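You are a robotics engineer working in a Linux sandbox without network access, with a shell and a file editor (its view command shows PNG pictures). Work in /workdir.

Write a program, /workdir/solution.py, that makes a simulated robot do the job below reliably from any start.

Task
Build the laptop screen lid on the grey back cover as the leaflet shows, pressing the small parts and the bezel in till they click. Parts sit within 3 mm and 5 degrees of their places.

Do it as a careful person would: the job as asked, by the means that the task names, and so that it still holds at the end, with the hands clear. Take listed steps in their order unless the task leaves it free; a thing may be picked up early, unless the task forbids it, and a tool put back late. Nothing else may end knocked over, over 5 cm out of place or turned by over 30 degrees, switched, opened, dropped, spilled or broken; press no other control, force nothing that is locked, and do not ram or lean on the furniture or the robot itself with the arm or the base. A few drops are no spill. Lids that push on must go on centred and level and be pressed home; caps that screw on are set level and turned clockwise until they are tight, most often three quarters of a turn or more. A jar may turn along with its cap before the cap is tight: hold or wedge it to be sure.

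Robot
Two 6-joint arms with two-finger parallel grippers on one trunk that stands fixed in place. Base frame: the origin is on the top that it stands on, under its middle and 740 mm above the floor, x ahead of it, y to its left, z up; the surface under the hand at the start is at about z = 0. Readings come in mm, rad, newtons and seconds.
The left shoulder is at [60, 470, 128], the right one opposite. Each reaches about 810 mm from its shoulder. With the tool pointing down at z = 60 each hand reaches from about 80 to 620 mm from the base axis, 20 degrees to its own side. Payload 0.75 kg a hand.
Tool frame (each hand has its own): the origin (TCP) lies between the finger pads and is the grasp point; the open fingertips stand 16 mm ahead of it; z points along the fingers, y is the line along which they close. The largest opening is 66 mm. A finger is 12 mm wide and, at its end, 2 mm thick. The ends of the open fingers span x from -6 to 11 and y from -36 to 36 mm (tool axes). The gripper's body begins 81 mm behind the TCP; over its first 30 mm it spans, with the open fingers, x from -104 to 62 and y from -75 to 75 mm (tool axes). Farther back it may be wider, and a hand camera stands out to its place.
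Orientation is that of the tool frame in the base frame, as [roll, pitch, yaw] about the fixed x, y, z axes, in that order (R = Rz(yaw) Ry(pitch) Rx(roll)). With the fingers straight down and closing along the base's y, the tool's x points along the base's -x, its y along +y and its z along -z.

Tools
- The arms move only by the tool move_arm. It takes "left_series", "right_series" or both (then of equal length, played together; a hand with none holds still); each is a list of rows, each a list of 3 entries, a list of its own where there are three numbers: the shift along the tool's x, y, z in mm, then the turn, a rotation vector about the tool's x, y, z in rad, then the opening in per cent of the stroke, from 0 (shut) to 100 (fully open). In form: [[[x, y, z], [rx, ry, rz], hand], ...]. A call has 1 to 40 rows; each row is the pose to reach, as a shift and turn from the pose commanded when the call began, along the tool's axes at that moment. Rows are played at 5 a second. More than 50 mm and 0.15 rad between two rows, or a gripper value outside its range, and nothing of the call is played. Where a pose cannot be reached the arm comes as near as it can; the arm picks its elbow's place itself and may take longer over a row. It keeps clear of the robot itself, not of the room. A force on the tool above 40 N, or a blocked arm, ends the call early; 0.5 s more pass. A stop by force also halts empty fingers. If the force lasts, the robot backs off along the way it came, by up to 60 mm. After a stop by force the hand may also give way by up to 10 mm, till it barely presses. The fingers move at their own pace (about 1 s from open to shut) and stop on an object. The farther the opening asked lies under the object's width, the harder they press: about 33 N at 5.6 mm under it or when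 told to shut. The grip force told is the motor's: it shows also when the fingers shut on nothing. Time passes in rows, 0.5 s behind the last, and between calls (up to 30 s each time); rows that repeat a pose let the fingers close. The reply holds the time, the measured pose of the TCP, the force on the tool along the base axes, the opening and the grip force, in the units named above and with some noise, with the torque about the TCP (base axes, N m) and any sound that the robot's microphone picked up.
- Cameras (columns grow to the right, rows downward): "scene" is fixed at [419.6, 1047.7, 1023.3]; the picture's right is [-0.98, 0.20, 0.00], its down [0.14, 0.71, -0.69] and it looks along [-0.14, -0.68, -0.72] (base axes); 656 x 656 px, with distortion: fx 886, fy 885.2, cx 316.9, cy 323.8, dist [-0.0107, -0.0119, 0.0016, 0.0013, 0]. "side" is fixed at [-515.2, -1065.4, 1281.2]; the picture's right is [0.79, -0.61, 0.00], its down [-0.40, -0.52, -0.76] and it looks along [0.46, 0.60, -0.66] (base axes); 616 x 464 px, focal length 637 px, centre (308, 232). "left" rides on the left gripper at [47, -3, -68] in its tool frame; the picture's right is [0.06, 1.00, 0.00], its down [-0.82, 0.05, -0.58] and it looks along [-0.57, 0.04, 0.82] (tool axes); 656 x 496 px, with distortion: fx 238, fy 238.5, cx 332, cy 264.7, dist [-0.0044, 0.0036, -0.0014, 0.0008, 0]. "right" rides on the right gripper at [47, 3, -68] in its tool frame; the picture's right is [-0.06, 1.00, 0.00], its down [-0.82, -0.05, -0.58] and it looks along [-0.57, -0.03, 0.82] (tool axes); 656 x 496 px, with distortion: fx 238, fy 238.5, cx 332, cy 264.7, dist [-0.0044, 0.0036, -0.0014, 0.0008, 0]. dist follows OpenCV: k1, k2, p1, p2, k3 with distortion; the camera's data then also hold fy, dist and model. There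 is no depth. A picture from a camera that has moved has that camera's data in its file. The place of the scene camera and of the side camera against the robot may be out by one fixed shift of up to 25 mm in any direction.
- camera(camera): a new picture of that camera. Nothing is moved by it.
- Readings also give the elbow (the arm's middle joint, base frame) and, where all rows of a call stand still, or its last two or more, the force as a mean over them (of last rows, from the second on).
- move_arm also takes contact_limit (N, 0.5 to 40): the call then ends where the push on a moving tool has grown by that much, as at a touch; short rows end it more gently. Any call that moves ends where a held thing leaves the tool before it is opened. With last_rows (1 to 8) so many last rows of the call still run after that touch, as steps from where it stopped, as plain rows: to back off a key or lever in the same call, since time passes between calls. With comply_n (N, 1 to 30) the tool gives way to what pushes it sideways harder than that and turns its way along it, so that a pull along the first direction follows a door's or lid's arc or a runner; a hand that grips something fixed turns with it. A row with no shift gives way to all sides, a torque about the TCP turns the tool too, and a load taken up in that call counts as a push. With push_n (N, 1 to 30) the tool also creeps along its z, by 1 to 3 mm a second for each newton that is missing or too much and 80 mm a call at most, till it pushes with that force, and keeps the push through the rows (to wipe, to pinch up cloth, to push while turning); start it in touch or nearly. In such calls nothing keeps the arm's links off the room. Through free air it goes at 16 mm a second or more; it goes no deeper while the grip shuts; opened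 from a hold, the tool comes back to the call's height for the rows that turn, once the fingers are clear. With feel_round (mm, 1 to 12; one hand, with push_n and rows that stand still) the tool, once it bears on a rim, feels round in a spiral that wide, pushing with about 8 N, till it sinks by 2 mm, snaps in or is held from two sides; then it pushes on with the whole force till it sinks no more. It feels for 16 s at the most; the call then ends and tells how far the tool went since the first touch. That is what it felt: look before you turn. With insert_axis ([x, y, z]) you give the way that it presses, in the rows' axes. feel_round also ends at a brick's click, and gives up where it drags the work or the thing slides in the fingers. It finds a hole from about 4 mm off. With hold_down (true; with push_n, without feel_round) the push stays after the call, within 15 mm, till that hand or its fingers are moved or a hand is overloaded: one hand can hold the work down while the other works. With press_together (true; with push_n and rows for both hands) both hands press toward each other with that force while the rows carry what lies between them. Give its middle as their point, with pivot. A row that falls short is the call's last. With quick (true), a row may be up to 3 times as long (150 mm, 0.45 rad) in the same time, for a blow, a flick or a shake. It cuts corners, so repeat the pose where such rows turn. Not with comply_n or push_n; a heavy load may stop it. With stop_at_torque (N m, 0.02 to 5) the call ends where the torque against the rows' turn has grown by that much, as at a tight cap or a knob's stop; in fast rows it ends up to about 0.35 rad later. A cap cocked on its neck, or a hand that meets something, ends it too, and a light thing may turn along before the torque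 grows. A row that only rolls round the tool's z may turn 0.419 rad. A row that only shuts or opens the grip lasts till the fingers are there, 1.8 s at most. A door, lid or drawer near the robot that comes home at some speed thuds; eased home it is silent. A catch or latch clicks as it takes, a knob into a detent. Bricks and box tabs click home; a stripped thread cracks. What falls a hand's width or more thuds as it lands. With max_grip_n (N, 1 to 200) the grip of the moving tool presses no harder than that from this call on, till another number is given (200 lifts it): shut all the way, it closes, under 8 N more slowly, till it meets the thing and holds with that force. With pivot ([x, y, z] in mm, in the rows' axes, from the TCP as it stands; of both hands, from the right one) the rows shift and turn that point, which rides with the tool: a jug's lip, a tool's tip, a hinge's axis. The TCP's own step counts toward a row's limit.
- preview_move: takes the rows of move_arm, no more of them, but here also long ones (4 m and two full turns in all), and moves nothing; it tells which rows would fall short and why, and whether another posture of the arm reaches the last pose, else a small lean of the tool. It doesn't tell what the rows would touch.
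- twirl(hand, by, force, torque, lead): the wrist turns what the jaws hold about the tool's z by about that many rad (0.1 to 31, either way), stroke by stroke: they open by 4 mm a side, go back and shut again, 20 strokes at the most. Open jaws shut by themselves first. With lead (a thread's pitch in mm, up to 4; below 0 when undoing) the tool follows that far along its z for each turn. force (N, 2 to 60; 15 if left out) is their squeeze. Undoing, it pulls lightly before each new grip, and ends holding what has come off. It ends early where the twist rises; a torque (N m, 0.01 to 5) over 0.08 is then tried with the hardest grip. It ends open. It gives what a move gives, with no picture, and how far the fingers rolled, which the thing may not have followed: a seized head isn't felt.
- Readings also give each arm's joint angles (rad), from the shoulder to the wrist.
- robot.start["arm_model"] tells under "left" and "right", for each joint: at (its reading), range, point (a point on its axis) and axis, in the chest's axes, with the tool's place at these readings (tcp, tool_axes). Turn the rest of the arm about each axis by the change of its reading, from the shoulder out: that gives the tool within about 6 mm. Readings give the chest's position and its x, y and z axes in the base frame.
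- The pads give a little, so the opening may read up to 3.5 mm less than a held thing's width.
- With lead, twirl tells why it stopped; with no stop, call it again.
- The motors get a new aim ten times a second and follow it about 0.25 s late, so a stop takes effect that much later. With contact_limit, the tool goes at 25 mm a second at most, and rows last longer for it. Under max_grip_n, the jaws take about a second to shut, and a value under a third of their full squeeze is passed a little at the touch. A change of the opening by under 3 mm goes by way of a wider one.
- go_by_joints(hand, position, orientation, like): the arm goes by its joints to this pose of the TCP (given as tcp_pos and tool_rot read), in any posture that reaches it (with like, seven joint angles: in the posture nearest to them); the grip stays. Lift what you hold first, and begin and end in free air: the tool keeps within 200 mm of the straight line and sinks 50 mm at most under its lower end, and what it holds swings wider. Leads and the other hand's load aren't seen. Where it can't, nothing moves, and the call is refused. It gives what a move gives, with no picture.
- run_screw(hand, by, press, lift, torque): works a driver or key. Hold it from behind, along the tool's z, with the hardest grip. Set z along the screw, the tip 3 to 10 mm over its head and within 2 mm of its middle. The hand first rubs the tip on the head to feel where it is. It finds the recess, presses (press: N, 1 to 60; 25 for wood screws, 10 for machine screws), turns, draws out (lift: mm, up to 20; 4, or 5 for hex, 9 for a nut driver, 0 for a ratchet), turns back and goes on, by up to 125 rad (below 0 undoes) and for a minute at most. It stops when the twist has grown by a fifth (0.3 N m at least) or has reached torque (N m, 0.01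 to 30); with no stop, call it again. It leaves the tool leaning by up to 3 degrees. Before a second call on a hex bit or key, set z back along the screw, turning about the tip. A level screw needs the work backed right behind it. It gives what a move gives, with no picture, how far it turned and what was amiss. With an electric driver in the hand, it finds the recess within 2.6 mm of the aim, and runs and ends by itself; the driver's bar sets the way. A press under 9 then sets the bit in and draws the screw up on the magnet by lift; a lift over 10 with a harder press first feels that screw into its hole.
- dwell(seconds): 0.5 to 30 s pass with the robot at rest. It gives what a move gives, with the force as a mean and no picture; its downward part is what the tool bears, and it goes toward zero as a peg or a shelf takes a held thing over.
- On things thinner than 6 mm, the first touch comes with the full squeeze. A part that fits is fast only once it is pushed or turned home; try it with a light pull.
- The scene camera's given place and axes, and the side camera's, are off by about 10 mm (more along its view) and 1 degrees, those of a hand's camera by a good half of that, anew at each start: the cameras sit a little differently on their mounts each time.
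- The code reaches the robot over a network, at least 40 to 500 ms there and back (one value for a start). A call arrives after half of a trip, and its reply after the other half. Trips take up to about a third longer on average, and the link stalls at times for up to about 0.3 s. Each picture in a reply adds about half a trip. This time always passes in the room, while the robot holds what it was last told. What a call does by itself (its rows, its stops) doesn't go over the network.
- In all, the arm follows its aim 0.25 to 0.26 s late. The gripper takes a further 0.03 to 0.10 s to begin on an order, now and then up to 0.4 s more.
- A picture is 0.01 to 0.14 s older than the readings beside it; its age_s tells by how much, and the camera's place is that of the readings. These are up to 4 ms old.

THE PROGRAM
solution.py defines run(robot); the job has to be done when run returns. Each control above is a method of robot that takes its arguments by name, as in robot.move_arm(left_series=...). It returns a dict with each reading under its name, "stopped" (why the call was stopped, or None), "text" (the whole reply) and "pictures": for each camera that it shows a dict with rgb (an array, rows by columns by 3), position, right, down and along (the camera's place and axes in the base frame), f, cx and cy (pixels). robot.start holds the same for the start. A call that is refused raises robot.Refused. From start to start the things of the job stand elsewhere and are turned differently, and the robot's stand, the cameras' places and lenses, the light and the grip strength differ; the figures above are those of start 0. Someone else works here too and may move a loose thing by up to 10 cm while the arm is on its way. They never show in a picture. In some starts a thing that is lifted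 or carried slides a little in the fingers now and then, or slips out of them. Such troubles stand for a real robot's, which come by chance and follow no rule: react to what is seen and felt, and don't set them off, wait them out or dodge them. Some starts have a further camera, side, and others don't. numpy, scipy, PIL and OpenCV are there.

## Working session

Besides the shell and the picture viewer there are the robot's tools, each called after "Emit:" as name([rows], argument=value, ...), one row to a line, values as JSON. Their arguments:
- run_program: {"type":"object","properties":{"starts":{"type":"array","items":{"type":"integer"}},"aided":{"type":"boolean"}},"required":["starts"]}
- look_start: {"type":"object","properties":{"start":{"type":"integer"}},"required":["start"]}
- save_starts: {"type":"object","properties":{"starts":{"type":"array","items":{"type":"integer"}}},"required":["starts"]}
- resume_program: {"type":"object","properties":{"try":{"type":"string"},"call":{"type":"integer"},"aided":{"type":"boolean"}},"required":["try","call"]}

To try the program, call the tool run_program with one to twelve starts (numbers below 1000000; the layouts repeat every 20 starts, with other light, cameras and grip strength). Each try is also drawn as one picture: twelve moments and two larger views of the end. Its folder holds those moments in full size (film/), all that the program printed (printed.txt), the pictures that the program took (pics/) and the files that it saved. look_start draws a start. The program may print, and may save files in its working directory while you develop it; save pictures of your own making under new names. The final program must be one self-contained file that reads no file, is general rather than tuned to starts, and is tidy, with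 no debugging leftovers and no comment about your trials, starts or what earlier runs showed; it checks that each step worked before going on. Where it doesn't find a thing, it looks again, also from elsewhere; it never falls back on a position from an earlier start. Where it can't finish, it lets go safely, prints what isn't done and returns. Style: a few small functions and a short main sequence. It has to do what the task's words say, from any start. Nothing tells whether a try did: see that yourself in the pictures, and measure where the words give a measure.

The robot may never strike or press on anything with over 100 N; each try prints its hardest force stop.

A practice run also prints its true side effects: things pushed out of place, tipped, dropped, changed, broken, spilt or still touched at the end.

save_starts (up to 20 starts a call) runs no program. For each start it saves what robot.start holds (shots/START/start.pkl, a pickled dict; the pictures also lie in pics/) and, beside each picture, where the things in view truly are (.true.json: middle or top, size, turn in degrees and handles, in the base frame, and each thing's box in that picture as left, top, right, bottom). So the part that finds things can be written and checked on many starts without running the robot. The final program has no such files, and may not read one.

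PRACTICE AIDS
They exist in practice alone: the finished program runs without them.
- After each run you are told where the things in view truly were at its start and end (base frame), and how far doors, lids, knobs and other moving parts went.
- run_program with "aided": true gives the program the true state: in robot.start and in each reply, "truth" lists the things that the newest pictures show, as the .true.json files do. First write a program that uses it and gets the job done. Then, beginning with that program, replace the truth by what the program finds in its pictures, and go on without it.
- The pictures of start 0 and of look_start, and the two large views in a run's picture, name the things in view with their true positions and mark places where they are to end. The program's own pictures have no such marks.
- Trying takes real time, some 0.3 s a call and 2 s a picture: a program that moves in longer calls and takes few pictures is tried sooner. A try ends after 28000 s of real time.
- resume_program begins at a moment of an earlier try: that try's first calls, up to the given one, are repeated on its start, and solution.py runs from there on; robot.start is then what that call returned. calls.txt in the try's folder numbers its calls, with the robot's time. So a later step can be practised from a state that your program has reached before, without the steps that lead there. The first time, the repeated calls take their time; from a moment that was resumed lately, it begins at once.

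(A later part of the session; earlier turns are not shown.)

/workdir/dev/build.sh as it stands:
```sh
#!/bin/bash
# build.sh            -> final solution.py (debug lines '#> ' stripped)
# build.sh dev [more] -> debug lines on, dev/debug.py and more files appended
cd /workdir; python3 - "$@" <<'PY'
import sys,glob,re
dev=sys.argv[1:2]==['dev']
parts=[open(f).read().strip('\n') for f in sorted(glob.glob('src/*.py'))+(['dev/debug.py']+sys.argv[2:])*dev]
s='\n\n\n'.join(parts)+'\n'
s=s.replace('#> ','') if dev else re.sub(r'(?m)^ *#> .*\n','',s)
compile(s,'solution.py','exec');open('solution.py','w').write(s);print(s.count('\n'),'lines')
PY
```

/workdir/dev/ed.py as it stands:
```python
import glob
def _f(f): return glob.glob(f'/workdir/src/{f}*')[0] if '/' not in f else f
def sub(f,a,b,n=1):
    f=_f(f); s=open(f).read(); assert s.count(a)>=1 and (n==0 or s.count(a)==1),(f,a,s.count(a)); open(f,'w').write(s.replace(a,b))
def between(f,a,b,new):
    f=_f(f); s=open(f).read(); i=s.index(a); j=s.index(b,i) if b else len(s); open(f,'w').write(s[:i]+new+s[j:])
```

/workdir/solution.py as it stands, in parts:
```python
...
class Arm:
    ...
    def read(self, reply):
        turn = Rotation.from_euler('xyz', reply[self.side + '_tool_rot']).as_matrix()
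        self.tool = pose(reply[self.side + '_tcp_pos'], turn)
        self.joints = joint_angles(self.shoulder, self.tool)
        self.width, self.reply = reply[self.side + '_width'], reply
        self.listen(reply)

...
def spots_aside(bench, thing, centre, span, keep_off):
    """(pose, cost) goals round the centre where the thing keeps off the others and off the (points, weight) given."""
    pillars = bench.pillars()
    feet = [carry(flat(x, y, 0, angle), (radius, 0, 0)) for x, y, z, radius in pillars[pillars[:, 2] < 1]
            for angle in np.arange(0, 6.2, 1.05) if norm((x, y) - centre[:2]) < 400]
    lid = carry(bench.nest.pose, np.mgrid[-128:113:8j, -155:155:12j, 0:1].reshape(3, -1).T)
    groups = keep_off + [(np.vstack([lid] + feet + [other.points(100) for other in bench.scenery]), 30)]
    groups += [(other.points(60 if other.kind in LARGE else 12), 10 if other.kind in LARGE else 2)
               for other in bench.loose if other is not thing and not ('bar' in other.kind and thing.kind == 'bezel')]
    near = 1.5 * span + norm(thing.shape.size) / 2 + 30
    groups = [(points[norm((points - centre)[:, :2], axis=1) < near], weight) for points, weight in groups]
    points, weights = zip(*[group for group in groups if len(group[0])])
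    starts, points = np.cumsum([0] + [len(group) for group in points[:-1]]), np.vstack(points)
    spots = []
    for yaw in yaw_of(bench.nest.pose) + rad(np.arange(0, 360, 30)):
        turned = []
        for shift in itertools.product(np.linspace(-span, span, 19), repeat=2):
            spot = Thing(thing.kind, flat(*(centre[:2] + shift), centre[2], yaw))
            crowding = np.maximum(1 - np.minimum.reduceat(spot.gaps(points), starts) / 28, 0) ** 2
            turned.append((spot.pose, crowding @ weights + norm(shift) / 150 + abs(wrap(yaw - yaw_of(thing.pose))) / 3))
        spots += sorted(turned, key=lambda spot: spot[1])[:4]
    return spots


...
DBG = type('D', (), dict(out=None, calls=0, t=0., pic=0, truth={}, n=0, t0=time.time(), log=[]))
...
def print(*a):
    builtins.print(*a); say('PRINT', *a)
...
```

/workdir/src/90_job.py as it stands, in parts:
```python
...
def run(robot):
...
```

```bash
cd /workdir && ./dev/build.sh && python3 - <<'PY'
import ast,re,collections
s=open('solution.py').read(); t=ast.parse(s)
defs=set()
for n in ast.walk(t):
    if isinstance(n,(ast.FunctionDef,ast.ClassDef)): defs.add(n.name)
    if isinstance(n,ast.Name) and isinstance(n.ctx,ast.Store): defs.add(n.id)
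    if isinstance(n,ast.Attribute) and isinstance(n.ctx,ast.Store): defs.add(n.attr)
used=collections.Counter()
for n in ast.walk(t):
    if isinstance(n,ast.Name) and isinstance(n.ctx,ast.Load): used[n.id]+=1
    if isinstance(n,ast.Attribute) and isinstance(n.ctx,ast.Load): used[n.attr]+=1
print('unused',[d for d in defs if not used[d]])
# unused locals / args
for f in ast.walk(t):
    if isinstance(f,ast.FunctionDef):
        st={n.id for n in ast.walk(f) if isinstance(n,ast.Name) and isinstance(n.ctx,ast.Store)}|{a.arg for a in f.args.args}
        ld={n.id for n in ast.walk(f) if isinstance(n,ast.Name) and isinstance(n.ctx,ast.Load)}
        u=st-ld-{'_','self'}
        if u: print(f.name,u)
print('max line',max(map(len,s.split('\n'))))
print(sorted(((f.end_lineno-f.lineno+1,f.name) for f in ast.walk(t) if isinstance(f,ast.FunctionDef)),reverse=True)[:10])
print([l for l in s.split('\n') if re.search(r'truth|say\(|open\(|DBG|trial|\bstart \d|debug',l)])
PY
ls runs | tail -3; df -h /workdir | tail -1
```

```text
1985 lines
unused ['run', '__iter__', '_', '__init__']
spots_aside {'z'}
max line 130
[(31, 'fit_edges'), (26, 'press_home'), (25, 'notice'), (24, 'settle'), (24, 'press_on'), (22, 'visible_edges'), (22, 'touch_down'), (22, 'spots_aside'), (22, 'find_large'), (22, 'back_off')]
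[]
034_start153
034_start156
034_start157
/dev/vda        252G   11G   71G  14% /
```

```bash
cd /workdir && python3 - <<'PY'
import sys; sys.path.insert(0,'dev')
from ed import *
sub('70','for x, y, z, radius in pillars','for x, y, _, radius in pillars')
PY
./dev/build.sh && cp solution.py dev/final_035.py; cat dev/snd.sh dev/bal.py; ls runs/034_start153
```

```text
1985 lines
#!/bin/bash
for r in /workdir/runs/$1_start${2:-*}; do echo -n "${r##*start}: "; grep -E "=====|heard|poke|press |TOUCH|PRINT" $r/out.txt | sed -E 's/.*===== (left |right )?(...).*/|\2/; s/.*heard: ([a-z, ]*).*/<\1>/; s/.*poke \[[^]]*\] ([0-9.]+).*/k\1/; s/.*press ([0-9.]+).*/p\1/; s/.*TOUCH.*//; s/.*PRINT.*/!/; s/snap/S/g; s/pop/P/g' | tr -d '\n' | sed 's/k3k7k10k13/K/g; s/k0k3k6k10/K/g' | cut -c1-520; echo; done
import glob,re,sys,numpy as np,collections
H=collections.defaultdict(list)
for f in sorted(sum([glob.glob(f'runs/{b}_*/out.txt') for b in sys.argv[1:]],[])):
    for ph in open(f).read().split('===== ')[1:]:
        kind=ph.split('\n')[0];s=re.findall('snap|pop',' '.join(re.findall('heard: (.*)',ph)))
        if s.count('snap')-s.count('pop')!=(kind!='panel'): print(f.split('/')[1],kind,''.join(x[0].upper() for x in s))
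        for m in re.finditer(r'poke \[(.*?)\] ([\d.]+) \[(.*?)\].*\n(?:.*TEXT.*\n)*.*TRUE (.*?) \[(.*?)\] tilt (\d+)',ph):
            T=np.array(m[5].split(),float);H[kind].append((float(m[3].split()[2]),T[2],int(m[6]),f.split('/')[1]))
for k,L in H.items():
    z0={'cap':12,'bumper':14}.get(k,9)
    good=[h for h,z,t,_ in L if z<=z0+1 and t<3]
    print(k,len(good),'mean %.1f sd %.1f max %.1f'%(np.mean(good),np.std(good),max(good)),'| bad',[(h,z-z0,t,r[1:3]+'_'+r[9:]) for h,z,t,r in L if not(z<=z0+1 and t<3)])
calls.txt
check.pkl
film
film.png
fits.pkl
out.txt
pics
printed.txt
settle.pkl
solution.py
```

Emit:
run_program(starts=[200,201,202,203,204,205,206,207,208,209,210,211], aided=false)

```text
start 200: the program ran to its end; ended at 1020 s after 539 calls; force stops 0; side effects: none; picture: runs/035_start200/film.png
truly, at the start (base frame, mm): new display panel middle [352.0, 73.0, 25.0], turned 7.0 degrees; left lid hinge middle [387.0, 324.0, 5.0], turned -4.0 degrees; hinge cap middle [130.0, 186.0, 4.0], turned -77.0 degrees; copper aerial middle [143.0, 117.0, 3.0], turned 63.0 degrees; white wire clip middle [258.0, -132.0, 3.0], turned -44.0 degrees; right lid hinge middle [518.0, -50.0, 5.0], turned 0.0 degrees; hinge cap middle [353.0, -167.0, 4.0], turned -88.0 degrees; copper aerial middle [169.0, -87.0, 3.0], turned -110.0 degrees; white wire clip middle [227.0, 137.0, 3.0], turned 168.0 degrees; green webcam board middle [363.0, 474.0, 3.0], turned 136.0 degrees; pink microphone middle [162.0, -187.0, 3.0], turned -168.0 degrees; gold lid catch middle [213.0, -172.0, 3.0], turned 37.0 degrees; new black bezel middle [375.0, -306.0, 17.0], turned 1.0 degrees; red bumper middle [141.0, 331.0, 4.0], turned -64.0 degrees; red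 bumper middle [489.0, -171.0, 4.0], turned -65.0 degrees; grey back cover middle [363.0, 50.0, 11.0], turned -90.0 degrees
truly, at the end (base frame, mm): new display panel middle [366.0, 50.0, 23.0], turned -90.0 degrees; left lid hinge middle [308.0, 166.0, 14.0], turned -90.0 degrees; hinge cap middle [252.0, 162.0, 16.0], turned -90.0 degrees; copper aerial middle [454.0, -35.0, 12.0], turned 90.0 degrees; white wire clip middle [274.0, -5.0, 12.0], turned -90.0 degrees; right lid hinge middle [309.0, -65.0, 14.0], turned -90.0 degrees; copper aerial middle [454.0, 135.0, 12.0], turned 91.0 degrees; green webcam board middle [454.0, 50.0, 12.0], turned 90.0 degrees; pink microphone middle [454.0, 96.0, 12.0], turned -89.0 degrees; new black bezel middle [363.0, 50.0, 14.0], turned -90.0 degrees; red bumper middle [453.0, 176.0, 18.0], turned -90.0 degrees; red bumper middle [453.0, -76.0, 18.0], turned 90.0 degrees; thumb nut middle [388.0, 782.0, 63.0], turned -90.0 degrees; red brace middle [388.0, 850.0, 52.0], turned -90.0 degrees; drive caddy middle [388.0, 850.0, 43.0], turned -90.0 degrees
the aerial is not where it was seen

start 201: the program ran to its end; ended at 1258 s after 642 calls; force stops 0; side effects: none; picture: runs/035_start201/film.png
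truly, at the start (base frame, mm): new display panel middle [312.0, 199.0, 26.0], turned 104.0 degrees; left lid hinge middle [518.0, 51.0, 5.0], turned -180.0 degrees; hinge cap middle [90.0, 27.0, 4.0], turned -48.0 degrees; copper aerial middle [182.0, -108.0, 3.0], turned -94.0 degrees; white wire clip middle [201.0, -33.0, 3.0], turned 65.0 degrees; right lid hinge middle [396.0, -496.0, 5.0], turned -178.0 degrees; hinge cap middle [109.0, -193.0, 4.0], turned 139.0 degrees; copper aerial middle [524.0, -282.0, 3.0], turned -80.0 degrees; white wire clip middle [142.0, 61.0, 3.0], turned -39.0 degrees; green webcam board middle [486.0, 215.0, 3.0], turned 42.0 degrees; gold lid catch middle [195.0, -198.0, 3.0], turned -16.0 degrees; new black bezel middle [378.0, -415.0, 17.0], turned 0.0 degrees; red bumper middle [392.0, 425.0, 4.0], turned 2.0 degrees; red bumper middle [424.0, -386.0, 4.0], turned 148.0 degrees; grey back cover middle [363.0, -50.0, 11.0], turned -90.0 degrees; screen lid leaflet middle [649.0, -50.0, 133.0], turned -90.0 degrees
truly, at the end (base frame, mm): new display panel middle [367.0, -50.0, 23.0], turned -90.0 degrees; left lid hinge middle [309.0, 65.0, 14.0], turned -90.0 degrees; hinge cap middle [253.0, 62.0, 16.0], turned -90.0 degrees; copper aerial middle [455.0, -135.0, 12.0], turned -90.0 degrees; white wire clip middle [275.0, 5.0, 12.0], turned 90.0 degrees; right lid hinge middle [309.0, -166.0, 14.0], turned -90.0 degrees; copper aerial middle [455.0, 35.0, 12.0], turned -90.0 degrees; white wire clip middle [275.0, -105.0, 12.0], turned -90.0 degrees; green webcam board middle [455.0, -50.0, 12.0], turned -90.0 degrees; gold lid catch middle [455.0, -96.0, 12.0], turned -90.0 degrees; new black bezel middle [364.0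, -50.0, 14.0], turned -90.0 degrees; red bumper middle [453.0, 76.0, 18.0], turned 90.0 degrees; red bumper middle [454.0, -176.0, 18.0], turned 90.0 degrees; thumb nut middle [388.0, 682.0, 63.0], turned -90.0 degrees; red brace middle [388.0, 750.0, 52.0], turned -90.0 degrees; drive caddy middle [388.0, 750.0, 43.0], turned -90.0 degrees
the catch did not click
the catch is not in the fingers as it should be
the catch is not in the fingers as it should be
the right arm was stopped: stopped in row 12 (right hand): the held thing left the tool; the commanded pose is now the measured one
the cap is not where it was seen

start 202: the program ran to its end; ended at 1046 s after 487 calls; force stops 0; side effects: none; picture: runs/035_start202/film.png
truly, at the start (base frame, mm): new display panel middle [264.0, 301.0, 23.0], turned 108.0 degrees; left lid hinge middle [517.0, 89.0, 5.0], turned 180.0 degrees; hinge cap middle [197.0, -195.0, 4.0], turned 159.0 degrees; copper aerial middle [373.0, 145.0, 3.0], turned -170.0 degrees; white wire clip middle [146.0, 67.0, 3.0], turned -80.0 degrees; right lid hinge middle [518.0, -150.0, 5.0], turned 0.0 degrees; hinge cap middle [398.0, -287.0, 4.0], turned 15.0 degrees; copper aerial middle [327.0, -279.0, 3.0], turned 7.0 degrees; white wire clip middle [116.0, -206.0, 3.0], turned 63.0 degrees; green webcam board middle [83.0, -13.0, 3.0], turned 32.0 degrees; pink microphone middle [61.0, -120.0, 3.0], turned -20.0 degrees; gold lid catch middle [233.0, -242.0, 3.0], turned 40.0 degrees; new black bezel middle [376.0, -417.0, 17.0], turned 1.0 degrees; red bumper middle [222.0, -96.0, 4.0], turned 87.0 degrees; red bumper middle [392.0, -445.0, 4.0], turned -54.0 degrees; grey back cover middle [363.0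, -50.0, 11.0], turned -90.0 degrees
truly, at the end (base frame, mm): new display panel middle [366.0, -50.0, 23.0], turned -90.0 degrees; left lid hinge middle [308.0, 65.0, 14.0], turned -89.0 degrees; hinge cap middle [253.0, -163.0, 16.0], turned 90.0 degrees; white wire clip middle [274.0, 4.0, 12.0], turned -90.0 degrees; hinge cap middle [252.0, 61.0, 16.0], turned 90.0 degrees; copper aerial middle [455.0, -135.0, 12.0], turned -90.0 degrees; white wire clip middle [274.0, -106.0, 12.0], turned -89.0 degrees; green webcam board middle [454.0, -50.0, 12.0], turned -90.0 degrees; pink microphone middle [454.0, -4.0, 12.0], turned -90.0 degrees; gold lid catch middle [455.0, -96.0, 12.0], turned -90.0 degrees; new black bezel middle [363.0, -50.0, 14.0], turned -89.0 degrees; red bumper middle [454.0, -175.0, 18.0], turned -90.0 degrees; red bumper middle [452.0, 77.0, 18.0], turned 91.0 degrees; thumb nut middle [388.0, 682.0, 63.0], turned -90.0 degrees; red brace middle [388.0, 750.0, 52.0], turned -90.0 degrees; drive caddy middle [388.0, 750.0, 43.0], turned -90.0 degrees

start 203: the program ran to its end; ended at 1219 s after 572 calls; force stops 0; side effects: none; picture: runs/035_start203/film.png
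truly, at the start (base frame, mm): new display panel middle [152.0, 114.0, 15.0], turned -85.0 degrees; left lid hinge middle [518.0, 0.0, 5.0], turned -180.0 degrees; hinge cap middle [456.0, 103.0, 4.0], turned 6.0 degrees; copper aerial middle [288.0, 143.0, 3.0], turned 151.0 degrees; white wire clip middle [332.0, 112.0, 3.0], turned 129.0 degrees; right lid hinge middle [518.0, -200.0, 5.0], turned 0.0 degrees; hinge cap middle [188.0, -98.0, 4.0], turned -7.0 degrees; copper aerial middle [385.0, -459.0, 3.0], turned -127.0 degrees; white wire clip middle [516.0, -307.0, 3.0], turned -41.0 degrees; pink microphone middle [284.0, -307.0, 3.0], turned 148.0 degrees; gold lid catch middle [188.0, -285.0, 3.0], turned 40.0 degrees; new black bezel middle [378.0, -465.0, 17.0], turned 0.0 degrees; red bumper middle [375.0, 114.0, 4.0], turned -65.0 degrees; red bumper middle [149.0, -168.0, 4.0], turned 156.0 degrees; grey back cover middle [363.0, -100.0, 11.0], turned -90.0 degrees; screen lid leaflet middle [649.0, -100.0, 133.0], turned -90.0 degrees
truly, at the end (base frame, mm): new display panel middle [367.0, -100.0, 23.0], turned -90.0 degrees; left lid hinge middle [308.0, 15.0, 14.0], turned -89.0 degrees; hinge cap middle [253.0, -213.0, 16.0], turned -89.0 degrees; copper aerial middle [454.0, -15.0, 12.0], turned 90.0 degrees; white wire clip middle [275.0, -156.0, 12.0], turned -89.0 degrees; right lid hinge middle [309.0, -216.0, 14.0], turned -89.0 degrees; hinge cap middle [252.0, 11.0, 16.0], turned -90.0 degrees; copper aerial middle [455.0, -185.0, 12.0], turned 90.0 degrees; white wire clip middle [274.0, -46.0, 12.0], turned -90.0 degrees; new black bezel middle [363.0, -100.0, 14.0], turned -89.0 degrees; red bumper middle [452.0, 27.0,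 18.0], turned 91.0 degrees; red bumper middle [454.0, -225.0, 18.0], turned 91.0 degrees; red brace middle [388.0, 700.0, 52.0], turned -90.0 degrees; drive caddy middle [388.0, 700.0, 43.0], turned -90.0 degrees; blue air duct middle [411.0, 700.0, 27.0], turned -90.0 degrees; open computer case middle [388.0, 700.0, 32.0], turned -90.0 degrees
the right arm was stopped: stopped in row 35 (right hand): the held thing left the tool; the commanded pose is now the measured one
the right arm was stopped: stopped in row 7 (right hand): the held thing left the tool; the commanded pose is now the measured one

start 204: the program ran to its end; ended at 1236 s after 561 calls; force stops 0; side effects: none; picture: runs/035_start204/film.png
truly, at the start (base frame, mm): new display panel middle [290.0, 145.0, 25.0], turned -21.0 degrees; left lid hinge middle [468.0, 100.0, 5.0], turned -180.0 degrees; hinge cap middle [164.0, -45.0, 4.0], turned 70.0 degrees; copper aerial middle [390.0, 225.0, 3.0], turned -54.0 degrees; white wire clip middle [109.0, -112.0, 3.0], turned 18.0 degrees; right lid hinge middle [468.0, -100.0, 5.0], turned 0.0 degrees; hinge cap middle [103.0, 58.0, 4.0], turned -81.0 degrees; copper aerial middle [238.0, -237.0, 3.0], turned 16.0 degrees; white wire clip middle [462.0, -330.0, 3.0], turned -81.0 degrees; green webcam board middle [90.0, 198.0, 3.0], turned -107.0 degrees; pink microphone middle [156.0, -237.0, 3.0], turned -96.0 degrees; gold lid catch middle [360.0, -345.0, 3.0], turned 25.0 degrees; new black bezel middle [328.0, -365.0, 17.0], turned 0.0 degrees; red bumper middle [487.0, 235.0, 4.0], turned 23.0 degrees; red bumper middle [320.0, -247.0, 4.0], turned 121.0 degrees; grey back cover middle [313.0, 0.0, 11.0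], turned -90.0 degrees
truly, at the end (base frame, mm): new display panel middle [317.0, 0.0, 23.0], turned -90.0 degrees; left lid hinge middle [259.0, 116.0, 14.0], turned -90.0 degrees; hinge cap middle [203.0, 112.0, 16.0], turned -90.0 degrees; copper aerial middle [405.0, 85.0, 12.0], turned -90.0 degrees; white wire clip middle [225.0, -55.0, 12.0], turned -90.0 degrees; right lid hinge middle [259.0, -116.0, 14.0], turned -90.0 degrees; hinge cap middle [203.0, -112.0, 16.0], turned -90.0 degrees; copper aerial middle [405.0, -85.0, 12.0], turned -90.0 degrees; green webcam board middle [405.0, 0.0, 12.0], turned 90.0 degrees; new black bezel middle [314.0, 0.0, 14.0], turned -90.0 degrees; red bumper middle [403.0, 126.0, 18.0], turned -90.0 degrees; red bumper middle [404.0, -126.0, 18.0], turned 90.0 degrees; thumb nut middle [338.0, 732.0, 63.0], turned -90.0 degrees; red brace middle [338.0, 800.0, 52.0], turned -90.0 degrees; drive caddy middle [338.0, 800.0, 43.0], turned -90.0 degrees; blue air duct middle [361.0, 800.0, 27.0], turned -90.0 degrees

start 205: the program ran to its end; ended at 994 s after 532 calls; force stops 0; side effects: none; picture: runs/035_start205/film.png
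truly, at the start (base frame, mm): new display panel middle [360.0, 388.0, 22.0], turned 171.0 degrees; left lid hinge middle [468.0, 50.0, 5.0], turned -180.0 degrees; hinge cap middle [134.0, 17.0, 4.0], turned 146.0 degrees; copper aerial middle [192.0, 222.0, 3.0], turned -72.0 degrees; white wire clip middle [170.0, -171.0, 3.0], turned 33.0 degrees; right lid hinge middle [522.0, -368.0, 5.0], turned -97.0 degrees; hinge cap middle [233.0, -249.0, 4.0], turned 41.0 degrees; copper aerial middle [182.0, -270.0, 3.0], turned 77.0 degrees; white wire clip middle [350.0, -264.0, 3.0], turned 142.0 degrees; green webcam board middle [263.0, 179.0, 3.0], turned -43.0 degrees; pink microphone middle [335.0, -366.0, 3.0], turned -87.0 degrees; gold lid catch middle [460.0, -194.0, 3.0], turned 77.0 degrees; new black bezel middle [328.0, -415.0, 17.0], turned 0.0 degrees; red bumper middle [86.0, -17.0, 4.0], turned -33.0 degrees; red bumper middle [419.0, -274.0, 4.0], turned 73.0 degrees; grey back cover middle [313.0, -50.0, 11.0], turned -90.0 degrees
truly, at the end (base frame, mm): new display panel middle [317.0, -51.0, 23.0], turned -90.0 degrees; left lid hinge middle [258.0, 65.0, 14.0], turned -90.0 degrees; hinge cap middle [202.0, 61.0, 16.0], turned 90.0 degrees; copper aerial middle [404.0, 35.0, 12.0], turned 90.0 degrees; white wire clip middle [225.0, -106.0, 12.0], turned -90.0 degrees; right lid hinge middle [259.0, -167.0, 14.0], turned -90.0 degrees; hinge cap middle [203.0, -163.0, 16.0], turned -90.0 degrees; copper aerial middle [405.0, -135.0, 12.0], turned -90.0 degrees; white wire clip middle [224.0, 4.0, 12.0], turned 90.0 degrees; green webcam board middle [405.0, -50.0, 12.0], turned 90.0 degrees; pink microphone middle [404.0, -4.0, 12.0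], turned -90.0 degrees; new black bezel middle [313.0, -50.0, 14.0], turned -90.0 degrees; red bumper middle [403.0, 76.0, 18.0], turned 90.0 degrees; red bumper middle [404.0, -176.0, 18.0], turned -90.0 degrees; thumb nut middle [338.0, 682.0, 63.0], turned -90.0 degrees; red brace middle [338.0, 750.0, 52.0], turned -90.0 degrees
the left hinge is not where it was seen

start 206: the program ran to its end; ended at 1170 s after 511 calls; force stops 0; side effects: none; picture: runs/035_start206/film.png
truly, at the start (base frame, mm): new display panel middle [297.0, 242.0, 25.0], turned 61.0 degrees; left lid hinge middle [518.0, 100.0, 5.0], turned -180.0 degrees; hinge cap middle [193.0, 109.0, 4.0], turned 47.0 degrees; copper aerial middle [518.0, -8.0, 3.0], turned -10.0 degrees; white wire clip middle [159.0, 57.0, 3.0], turned -57.0 degrees; right lid hinge middle [518.0, -100.0, 5.0], turned 0.0 degrees; hinge cap middle [247.0, -212.0, 4.0], turned -117.0 degrees; copper aerial middle [344.0, -362.0, 3.0], turned 83.0 degrees; white wire clip middle [171.0, -49.0, 3.0], turned 1.0 degrees; green webcam board middle [514.0, 247.0, 3.0], turned -148.0 degrees; pink microphone middle [403.0, -325.0, 3.0], turned -92.0 degrees; gold lid catch middle [437.0, -219.0, 3.0], turned 103.0 degrees; new black bezel middle [378.0, -365.0, 17.0], turned 0.0 degrees; red bumper middle [126.0, -17.0, 4.0], turned -151.0 degrees; red bumper middle [374.0, -239.0, 4.0], turned -170.0 degrees; grey back cover middle [363.0, 0.0, 11.0], turned -90.0 degrees
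truly, at the end (base frame, mm): new display panel middle [366.0, 0.0, 23.0], turned -90.0 degrees; left lid hinge middle [309.0, 116.0, 14.0], turned -90.0 degrees; hinge cap middle [253.0, 112.0, 16.0], turned -90.0 degrees; copper aerial middle [455.0, 85.0, 12.0], turned -89.0 degrees; white wire clip middle [275.0, -55.0, 12.0], turned -90.0 degrees; right lid hinge middle [309.0, -116.0, 14.0], turned -90.0 degrees; hinge cap middle [253.0, -112.0, 16.0], turned 90.0 degrees; copper aerial middle [455.0, -85.0, 12.0], turned 90.0 degrees; white wire clip middle [274.0, 55.0, 12.0], turned 90.0 degrees; green webcam board middle [455.0, 0.0, 12.0], turned 90.0 degrees; pink microphone middle [455.0, 46.0, 12.0], turned -90.0 degrees; new black bezel middle [363.0, 0.0, 14.0], turned -90.0 degrees; red bumper middle [453.0, 126.0, 18.0], turned 90.0 degrees; thumb nut middle [388.0, 732.0, 63.0], turned -90.0 degrees; red brace middle [388.0, 800.0, 52.0], turned -90.0 degrees; drive caddy middle [388.0, 800.0, 43.0], turned -90.0 degrees

start 207: the program ran to its end; ended at 1238 s after 618 calls; force stops 0; side effects: none; picture: runs/035_start207/film.png
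truly, at the start (base frame, mm): new display panel middle [319.0, -16.0, 25.0], turned -19.0 degrees; left lid hinge middle [518.0, 51.0, 5.0], turned -180.0 degrees; hinge cap middle [432.0, 149.0, 4.0], turned 154.0 degrees; copper aerial middle [382.0, 161.0, 3.0], turned 157.0 degrees; white wire clip middle [544.0, 233.0, 3.0], turned 124.0 degrees; right lid hinge middle [518.0, -150.0, 5.0], turned 0.0 degrees; hinge cap middle [251.0, -279.0, 4.0], turned -150.0 degrees; copper aerial middle [340.0, -255.0, 3.0], turned -74.0 degrees; white wire clip middle [332.0, -356.0, 3.0], turned 18.0 degrees; green webcam board middle [239.0, 148.0, 3.0], turned -14.0 degrees; pink microphone middle [334.0, -471.0, 3.0], turned 24.0 degrees; gold lid catch middle [407.0, -279.0, 3.0], turned -148.0 degrees; new black bezel middle [378.0, -415.0, 17.0], turned 0.0 degrees; red bumper middle [390.0, -400.0, 4.0], turned -38.0 degrees; grey back cover middle [363.0, -50.0, 11.0], turned -90.0 degrees; screen lid leaflet middle [649.0, -50.0, 133.0], turned -90.0 degrees
truly, at the end (base frame, mm): new display panel middle [366.0, -49.0, 23.0], turned -90.0 degrees; left lid hinge middle [309.0, 66.0, 14.0], turned -90.0 degrees; hinge cap middle [253.0, 63.0, 16.0], turned 90.0 degrees; copper aerial middle [455.0, 36.0, 12.0], turned -90.0 degrees; right lid hinge middle [309.0, -165.0, 14.0], turned -90.0 degrees; hinge cap middle [253.0, -161.0, 16.0], turned 90.0 degrees; copper aerial middle [455.0, -134.0, 12.0], turned -90.0 degrees; white wire clip middle [275.0, 6.0, 12.0], turned -90.0 degrees; green webcam board middle [455.0, -49.0, 12.0], turned -90.0 degrees; new black bezel middle [364.0, -49.0, 14.0], turned -90.0 degrees; red bumper middle [454.0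, -175.0, 18.0], turned -90.0 degrees; red bumper middle [453.0, 77.0, 18.0], turned -90.0 degrees; thumb nut middle [388.0, 682.0, 63.0], turned -90.0 degrees; red brace middle [388.0, 750.0, 52.0], turned -90.0 degrees; drive caddy middle [388.0, 750.0, 43.0], turned -90.0 degrees; blue air duct middle [411.0, 750.0, 27.0], turned -90.0 degrees
the right arm was stopped: stopped in row 9 (right hand): the held thing left the tool; the commanded pose is now the measured one
the right arm was stopped: stopped in row 13 (right hand): the held thing left the tool; the commanded pose is now the measured one
the fingers met something over the right hinge
the fingers met something over the right hinge
the right hinge is not where it was seen
the fingers met something over the right hinge
the right hinge is not where it was seen
the right hinge does not sit in its seat

start 208: the program ran to its end; ended at 939 s after 473 calls; force stops 0; side effects: none; picture: runs/035_start208/film.png
truly, at the start (base frame, mm): new display panel middle [403.0, 396.0, 20.0], turned -85.0 degrees; left lid hinge middle [518.0, 100.0, 5.0], turned -180.0 degrees; hinge cap middle [428.0, 211.0, 4.0], turned -112.0 degrees; copper aerial middle [176.0, 267.0, 3.0], turned 13.0 degrees; white wire clip middle [147.0, 35.0, 3.0], turned -123.0 degrees; right lid hinge middle [518.0, -100.0, 5.0], turned 0.0 degrees; hinge cap middle [345.0, -335.0, 4.0], turned -149.0 degrees; copper aerial middle [119.0, -175.0, 3.0], turned 160.0 degrees; white wire clip middle [341.0, -246.0, 3.0], turned -93.0 degrees; green webcam board middle [212.0, 47.0, 3.0], turned 95.0 degrees; pink microphone middle [396.0, -256.0, 3.0], turned 174.0 degrees; gold lid catch middle [424.0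, -201.0, 3.0], turned 154.0 degrees; new black bezel middle [377.0, -382.0, 14.0], turned -2.0 degrees; red bumper middle [276.0, 211.0, 4.0], turned -148.0 degrees; red bumper middle [305.0, -187.0, 4.0], turned 164.0 degrees; grey back cover middle [363.0, 0.0, 11.0], turned -90.0 degrees
truly, at the end (base frame, mm): new display panel middle [367.0, 1.0, 23.0], turned -90.0 degrees; left lid hinge middle [309.0, 116.0, 14.0], turned -90.0 degrees; hinge cap middle [253.0, 113.0, 16.0], turned 90.0 degrees; copper aerial middle [455.0, 85.0, 12.0], turned -89.0 degrees; white wire clip middle [275.0, 56.0, 12.0], turned -90.0 degrees; right lid hinge middle [309.0, -115.0, 14.0], turned -90.0 degrees; hinge cap middle [253.0, -111.0, 16.0], turned 90.0 degrees; copper aerial middle [455.0, -85.0, 12.0], turned -91.0 degrees; white wire clip middle [274.0, -54.0, 12.0], turned 90.0 degrees; green webcam board middle [455.0, 0.0, 12.0], turned 90.0 degrees; new black bezel middle [364.0, 1.0, 14.0], turned -90.0 degrees; red bumper middle [454.0, 127.0, 18.0], turned 90.0 degrees; red bumper middle [454.0, -125.0, 18.0], turned 90.0 degrees; thumb nut middle [388.0, 732.0, 63.0], turned -90.0 degrees; red brace middle [388.0, 800.0, 52.0], turned -90.0 degrees; drive caddy middle [388.0, 800.0, 43.0], turned -90.0 degrees

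start 209: the program ran to its end; ended at 994 s after 534 calls; force stops 0; side effects: none; picture: runs/035_start209/film.png
truly, at the start (base frame, mm): new display panel middle [235.0, 320.0, 21.0], turned -5.0 degrees; left lid hinge middle [518.0, 101.0, 5.0], turned -180.0 degrees; hinge cap middle [188.0, -125.0, 4.0], turned -58.0 degrees; copper aerial middle [491.0, 257.0, 3.0], turned -73.0 degrees; white wire clip middle [408.0, 277.0, 3.0], turned 135.0 degrees; right lid hinge middle [281.0, -189.0, 5.0], turned -90.0 degrees; hinge cap middle [204.0, 31.0, 4.0], turned 168.0 degrees; copper aerial middle [518.0, -321.0, 3.0], turned 67.0 degrees; white wire clip middle [515.0, -235.0, 3.0], turned 88.0 degrees; green webcam board middle [192.0, 136.0, 3.0], turned 17.0 degrees; pink microphone middle [155.0, -169.0, 3.0], turned 89.0 degrees; gold lid catch middle [423.0, -192.0, 3.0], turned -79.0 degrees; new black bezel middle [342.0, -389.0, 14.0], turned 1.0 degrees; red bumper middle [201.0, -56.0, 4.0], turned 165.0 degrees; red bumper middle [441.0, -300.0, 4.0], turned -60.0 degrees; grey back cover middle [363.0, 0.0, 11.0], turned -90.0 degrees
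truly, at the end (base frame, mm): new display panel middle [367.0, -1.0, 23.0], turned -90.0 degrees; left lid hinge middle [309.0, 115.0, 14.0], turned -90.0 degrees; hinge cap middle [253.0, -113.0, 16.0], turned -90.0 degrees; right lid hinge middle [309.0, -116.0, 14.0], turned -90.0 degrees; hinge cap middle [253.0, 112.0, 16.0], turned 90.0 degrees; copper aerial middle [455.0, -85.0, 12.0], turned 90.0 degrees; white wire clip middle [275.0, -56.0, 12.0], turned -90.0 degrees; green webcam board middle [455.0, 0.0, 12.0], turned -90.0 degrees; pink microphone middle [455.0, 46.0, 12.0], turned -89.0 degrees; gold lid catch middle [455.0, -46.0, 12.0], turned 90.0 degrees; new black bezel middle [364.0, 0.0, 14.0], turned -90.0 degrees; red bumper middle [453.0, 126.0, 18.0], turned 90.0 degrees; red bumper middle [454.0, -126.0, 18.0], turned 90.0 degrees; thumb nut middle [388.0, 732.0, 63.0], turned -90.0 degrees; red brace middle [388.0, 800.0, 52.0], turned -90.0 degrees; drive caddy middle [388.0, 800.0, 43.0], turned -90.0 degrees

start 210: the program ran to its end; ended at 1118 s after 611 calls; force stops 0; side effects: none; picture: runs/035_start210/film.png
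truly, at the start (base frame, mm): new display panel middle [321.0, 162.0, 26.0], turned 127.0 degrees; left lid hinge middle [518.0, 150.0, 5.0], turned -180.0 degrees; hinge cap middle [169.0, 69.0, 4.0], turned 61.0 degrees; copper aerial middle [156.0, 181.0, 3.0], turned 165.0 degrees; white wire clip middle [528.0, 368.0, 3.0], turned 163.0 degrees; right lid hinge middle [518.0, -50.0, 5.0], turned 0.0 degrees; hinge cap middle [146.0, 7.0, 4.0], turned -10.0 degrees; copper aerial middle [416.0, -272.0, 3.0], turned 137.0 degrees; white wire clip middle [211.0, 88.0, 3.0], turned -135.0 degrees; green webcam board middle [188.0, 282.0, 3.0], turned 178.0 degrees; pink microphone middle [296.0, -145.0, 3.0], turned -104.0 degrees; gold lid catch middle [206.0, -129.0, 3.0], turned -169.0 degrees; new black bezel middle [378.0, -315.0, 17.0], turned 0.0 degrees; red bumper middle [83.0, 91.0, 4.0], turned -104.0 degrees; red bumper middle [180.0, -98.0, 4.0], turned -66.0 degrees; grey back cover middle [363.0, 50.0, 11.0], turned -90.0 degrees
truly, at the end (base frame, mm): new display panel middle [366.0, 49.0, 23.0], turned -90.0 degrees; left lid hinge middle [308.0, 165.0, 14.0], turned -90.0 degrees; hinge cap middle [252.0, 161.0, 16.0], turned -90.0 degrees; copper aerial middle [454.0, 135.0, 12.0], turned 90.0 degrees; white wire clip middle [274.0, 104.0, 12.0], turned 90.0 degrees; right lid hinge middle [309.0, -66.0, 14.0], turned -89.0 degrees; hinge cap middle [253.0, -63.0, 16.0], turned -90.0 degrees; copper aerial middle [455.0, -35.0, 12.0], turned -90.0 degrees; white wire clip middle [274.0, -6.0, 12.0], turned 89.0 degrees; green webcam board middle [454.0, 50.0, 12.0], turned 90.0 degrees; pink microphone middle [454.0, 96.0, 12.0],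 turned -90.0 degrees; gold lid catch middle [455.0, 4.0, 12.0], turned -89.0 degrees; new black bezel middle [363.0, 50.0, 14.0], turned -90.0 degrees; red bumper middle [453.0, 176.0, 18.0], turned 90.0 degrees; red bumper middle [453.0, -76.0, 18.0], turned 90.0 degrees; drive caddy middle [388.0, 850.0, 43.0], turned -90.0 degrees
the clip did not click

start 211: the program ran to its end; ended at 1106 s after 608 calls; force stops 0; side effects: none; picture: runs/035_start211/film.png
truly, at the start (base frame, mm): new display panel middle [330.0, 192.0, 26.0], turned -43.0 degrees; left lid hinge middle [468.0, 151.0, 5.0], turned -180.0 degrees; hinge cap middle [93.0, 39.0, 4.0], turned -150.0 degrees; copper aerial middle [315.0, 337.0, 3.0], turned -50.0 degrees; right lid hinge middle [468.0, -50.0, 5.0], turned 0.0 degrees; hinge cap middle [303.0, -155.0, 4.0], turned -122.0 degrees; copper aerial middle [441.0, -215.0, 3.0], turned -119.0 degrees; white wire clip middle [264.0, -179.0, 3.0], turned -46.0 degrees; green webcam board middle [80.0, 183.0, 3.0], turned -20.0 degrees; pink microphone middle [412.0, -158.0, 3.0], turned 12.0 degrees; gold lid catch middle [117.0, -213.0, 3.0], turned -79.0 degrees; new black bezel middle [328.0, -315.0, 17.0], turned 0.0 degrees; red bumper middle [147.0, -50.0, 4.0], turned 107.0 degrees; red bumper middle [202.0, -194.0, 4.0], turned 80.0 degrees; grey back cover middle [313.0, 50.0, 11.0], turned -90.0 degrees; screen lid leaflet middle [601.0, 34.0, 133.0], turned -90.0 degrees
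truly, at the end (base frame, mm): new display panel middle [317.0, 51.0, 23.0], turned -90.0 degrees; left lid hinge middle [259.0, 166.0, 14.0], turned -90.0 degrees; hinge cap middle [203.0, 162.0, 16.0], turned 89.0 degrees; copper aerial middle [404.0, 136.0, 12.0], turned -90.0 degrees; right lid hinge middle [259.0, -65.0, 14.0], turned -90.0 degrees; hinge cap middle [203.0, -62.0, 16.0], turned 91.0 degrees; white wire clip middle [225.0, -5.0, 12.0], turned -90.0 degrees; green webcam board middle [405.0, 51.0, 12.0], turned -90.0 degrees; gold lid catch middle [405.0, 5.0, 12.0], turned 90.0 degrees; new black bezel middle [313.0, 51.0, 14.0], turned -90.0 degrees; red bumper middle [403.0, 177.0, 18.0], turned 90.0 degrees; red bumper middle [403.0, -75.0, 18.0], turned -90.0 degrees; drive caddy middle [338.0, 850.0, 43.0], turned -90.0 degrees; blue air duct middle [360.0, 850.0, 27.0], turned -90.0 degrees; open computer case middle [338.0, 850.0, 32.0], turned -90.0 degrees
the right arm was stopped: stopped in row 1 (right hand): the held thing left the tool; the commanded pose is now the measured one
the aerial is not in the fingers as it should be
```

View /workdir/runs/035_start201/film.png

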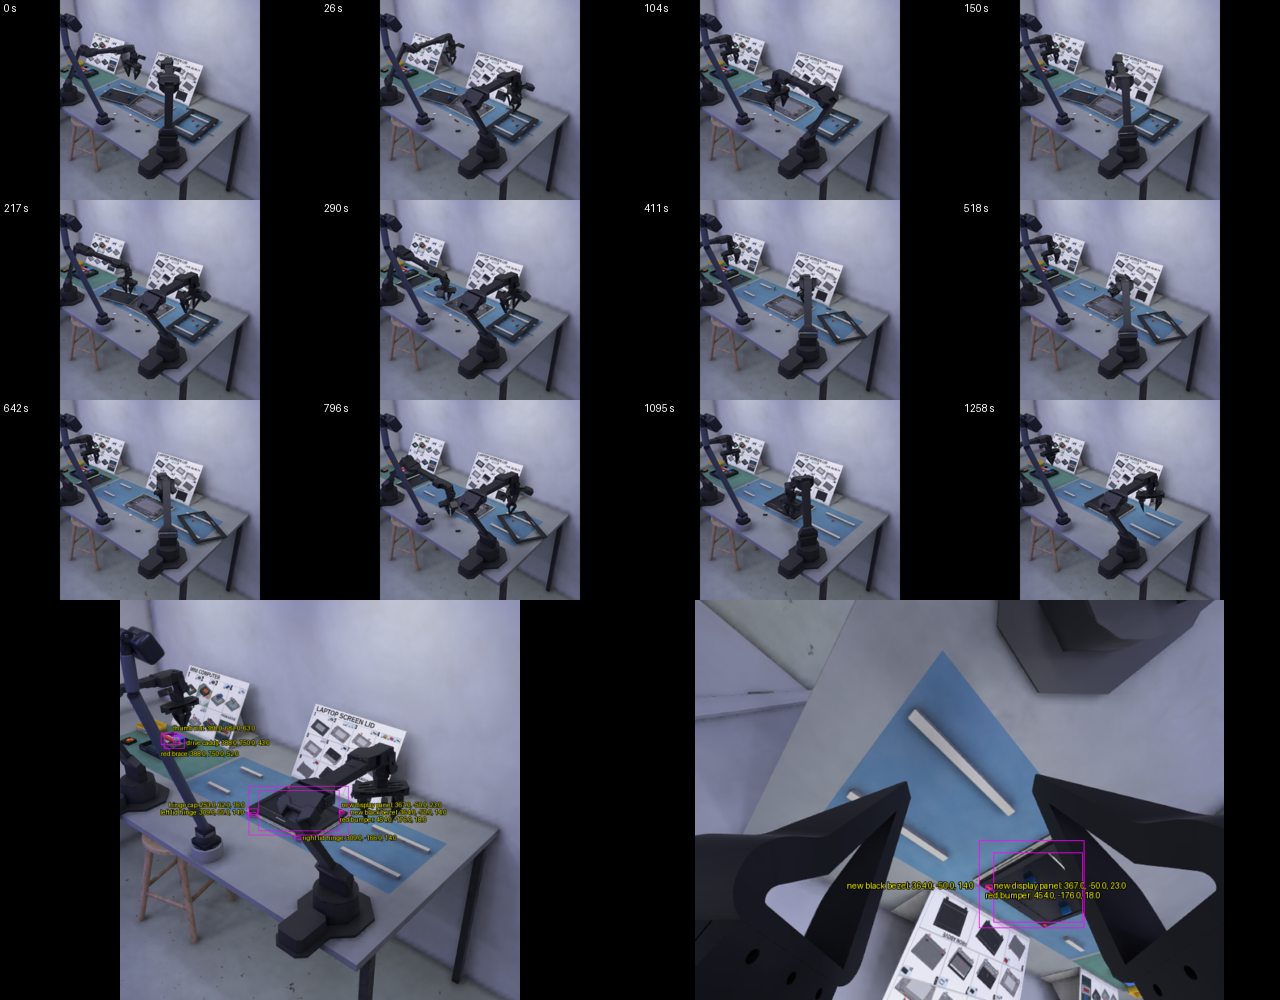

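```bash
cd /workdir; ls runs/035_start201 runs/035_start201/film; ls runs/035_start201/pics | tail -8; head -c 1500 runs/035_start201/calls.txt; grep -c heard runs/035_start201/calls.txt; cat dev/v.py
```

```text
runs/035_start201:
calls.txt
film
film.png
pics
printed.txt
solution.py

runs/035_start201/film:
00_0s.png
01_26s.png
02_104s.png
03_150s.png
04_217s.png
05_290s.png
06_411s.png
07_518s.png
08_642s.png
09_796s.png
10_1095s.png
11_1258s.png
666_left.json
666_left.png
674_left.json
674_left.png
681_left.json
681_left.png
683_left.json
683_left.png
1 0.8 s go_by_joints
2 1.7 s go_by_joints
3 4.6 s move_arm
4 7.8 s move_arm
5 8.0 s camera
6 11.5 s move_arm
7 11.7 s camera
8 14.2 s move_arm
9 14.5 s camera
10 17.4 s move_arm
11 17.6 s camera
12 20.4 s move_arm
13 20.5 s camera
14 23.3 s move_arm
15 23.4 s camera
16 26.4 s move_arm
17 26.5 s camera
18 29.4 s move_arm
19 29.6 s camera
20 32.6 s move_arm
21 32.9 s camera
22 66.7 s move_arm
23 66.8 s camera
24 70.8 s move_arm
25 70.9 s camera
26 74.9 s move_arm
27 75.0 s camera
28 81.0 s move_arm
29 81.1 s camera
30 84.9 s move_arm
31 85.1 s camera
32 97.4 s move_arm
33 100.7 s move_arm
34 100.8 s camera
35 104.2 s move_arm
36 104.3 s camera
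37 106.9 s move_arm
38 107.2 s camera
39 110.2 s move_arm
40 110.3 s camera
41 113.1 s move_arm
42 113.2 s camera
43 116.0 s move_arm
44 116.1 s camera
45 119.1 s move_arm
46 119.2 s camera
47 122.2 s move_arm
48 122.4 s camera
49 125.3 s move_arm
50 125.5 s camera
51 150.4 s move_arm
52 150.6 s camera
53 154.6 s move_arm
54 154.7 s camera
55 158.7 s move_arm
56 158.8 s camera
57 164.8 s move_arm
58 165.0 s camera
59 168.8 s move_arm
60 168.9 s camera
61 202.4 s move_arm
62 206.1 s move_arm
63 206.2 s camera
64 209.1 s move_arm
65 209.3 s camera
66 216.9 s move_arm
67 217.1 s camera
68 220.2 s move_arm
69 221.4 s move_arm
70 221.6 s camera
71 223.1 s move_arm
72 224.4 s move_arm
73 225.6 s move_arm
74 228.1 s move_arm
75 228.3 s camera
76 235.9 s move_arm
77 237.8 s move_arm
78 239.9 s move_arm
79 241.9 s move_arm
80 243.0 s move_arm
81 20
"usage: v.py run cols scale crop(x0,y0,x1,y1|-) n n ... (negative n: no overlay)"
from S import *
run,cols,k,crop=sys.argv[1],int(sys.argv[2]),float(sys.argv[3]),sys.argv[4];F=fits(run);ims=[];names=[]
for n in map(int,sys.argv[5:]):
    im=bright(cv2.resize(picture(run,abs(n))['rgb'],None,fx=k,fy=k,interpolation=cv2.INTER_CUBIC));es=[e for e in F if e['n']==n]
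    for e in es:
        b=bodies_of(e)
        if b: im=overlay(view_of(run,e),b,sum([bodies_of(o) for o in es if o['label']!=e['label']],[]),k,im,(0,255,255) if e['label']=='fix' else (0,255,0))
    if crop!='-': c=[int(int(a)*k) for a in crop.split(',')];im=im[c[1]:c[3],c[0]:c[2]]
    ims.append(im);names.append(f'{abs(n)} '+','.join(e['label'] for e in es))
wr('v',mont(ims,cols,None,names))
```

```bash
cd /workdir && cat > dev/last.py <<'PY'
"usage: last.py cols scale RUN:idx[:side] ... (idx from the end, per side) -> view/v.png"
import sys,glob,cv2,numpy as np
cols,k=int(sys.argv[1]),float(sys.argv[2]);ims=[]
for a in sys.argv[3:]:
    run,i,*side=a.split(':');fs=sorted(glob.glob(f'runs/{run}/pics/*_{side[0] if side else "*"}.png'),key=lambda f:int(f.split('/')[-1].split('_')[0]))
    f=fs[int(i)] if int(i)<0 else [f for f in fs if int(f.split('/')[-1].split('_')[0])>=int(i)][0]
    im=cv2.imread(f);im=(255*(im/255)**.65).astype('u1');im=cv2.resize(im,(int(656*k),int(496*k)),interpolation=cv2.INTER_AREA)
    cv2.putText(im,run[9:]+' '+f.split('/')[-1][:-4],(4,16),0,.5,(0,255,255),1);ims.append(im)
ims+=[ims[0]*0]*(-len(ims)%cols)
cv2.imwrite('view/v.png',np.vstack([np.hstack(ims[i:i+cols]) for i in range(0,len(ims),cols)]))
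PY
for r in 200 201 206; do ls runs/035_start$r/pics/*.png | sed 's/.*\///' | sort -n | tail -24 | tr '\n' ' '; echo; done
python3 dev/last.py 3 .8 035_start200:-1:right 035_start200:-4:right 035_start200:-7:right 035_start201:-1:right 035_start201:-4:right 035_start201:-7:right 035_start206:-1:right 035_start206:-1:left 035_start206:-3:left
```

```text
481_left.png 483_left.png 487_left.png 495_left.png 498_right.png 501_right.png 504_right.png 506_right.png 509_right.png 516_right.png 520_left.png 523_left.png 528_left.png 530_left.png 537_left.png 544_left.png 546_left.png 554_right.png 557_right.png 561_right.png 563_right.png 570_right.png 577_right.png 579_right.png 
580_right.png 585_right.png 588_right.png 595_right.png 598_left.png 600_left.png 606_left.png 608_left.png 615_left.png 621_left.png 629_left.png 632_right.png 635_right.png 638_right.png 640_right.png 647_right.png 654_right.png 657_left.png 660_left.png 664_left.png 666_left.png 674_left.png 681_left.png 683_left.png 
458_right.png 460_right.png 464_right.png 471_right.png 474_left.png 478_left.png 482_left.png 484_left.png 487_left.png 495_left.png 497_left.png 501_left.png 506_left.png 509_left.png 513_left.png 521_left.png 523_left.png 530_right.png 533_right.png 537_right.png 539_right.png 543_right.png 551_right.png 553_right.png 
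```

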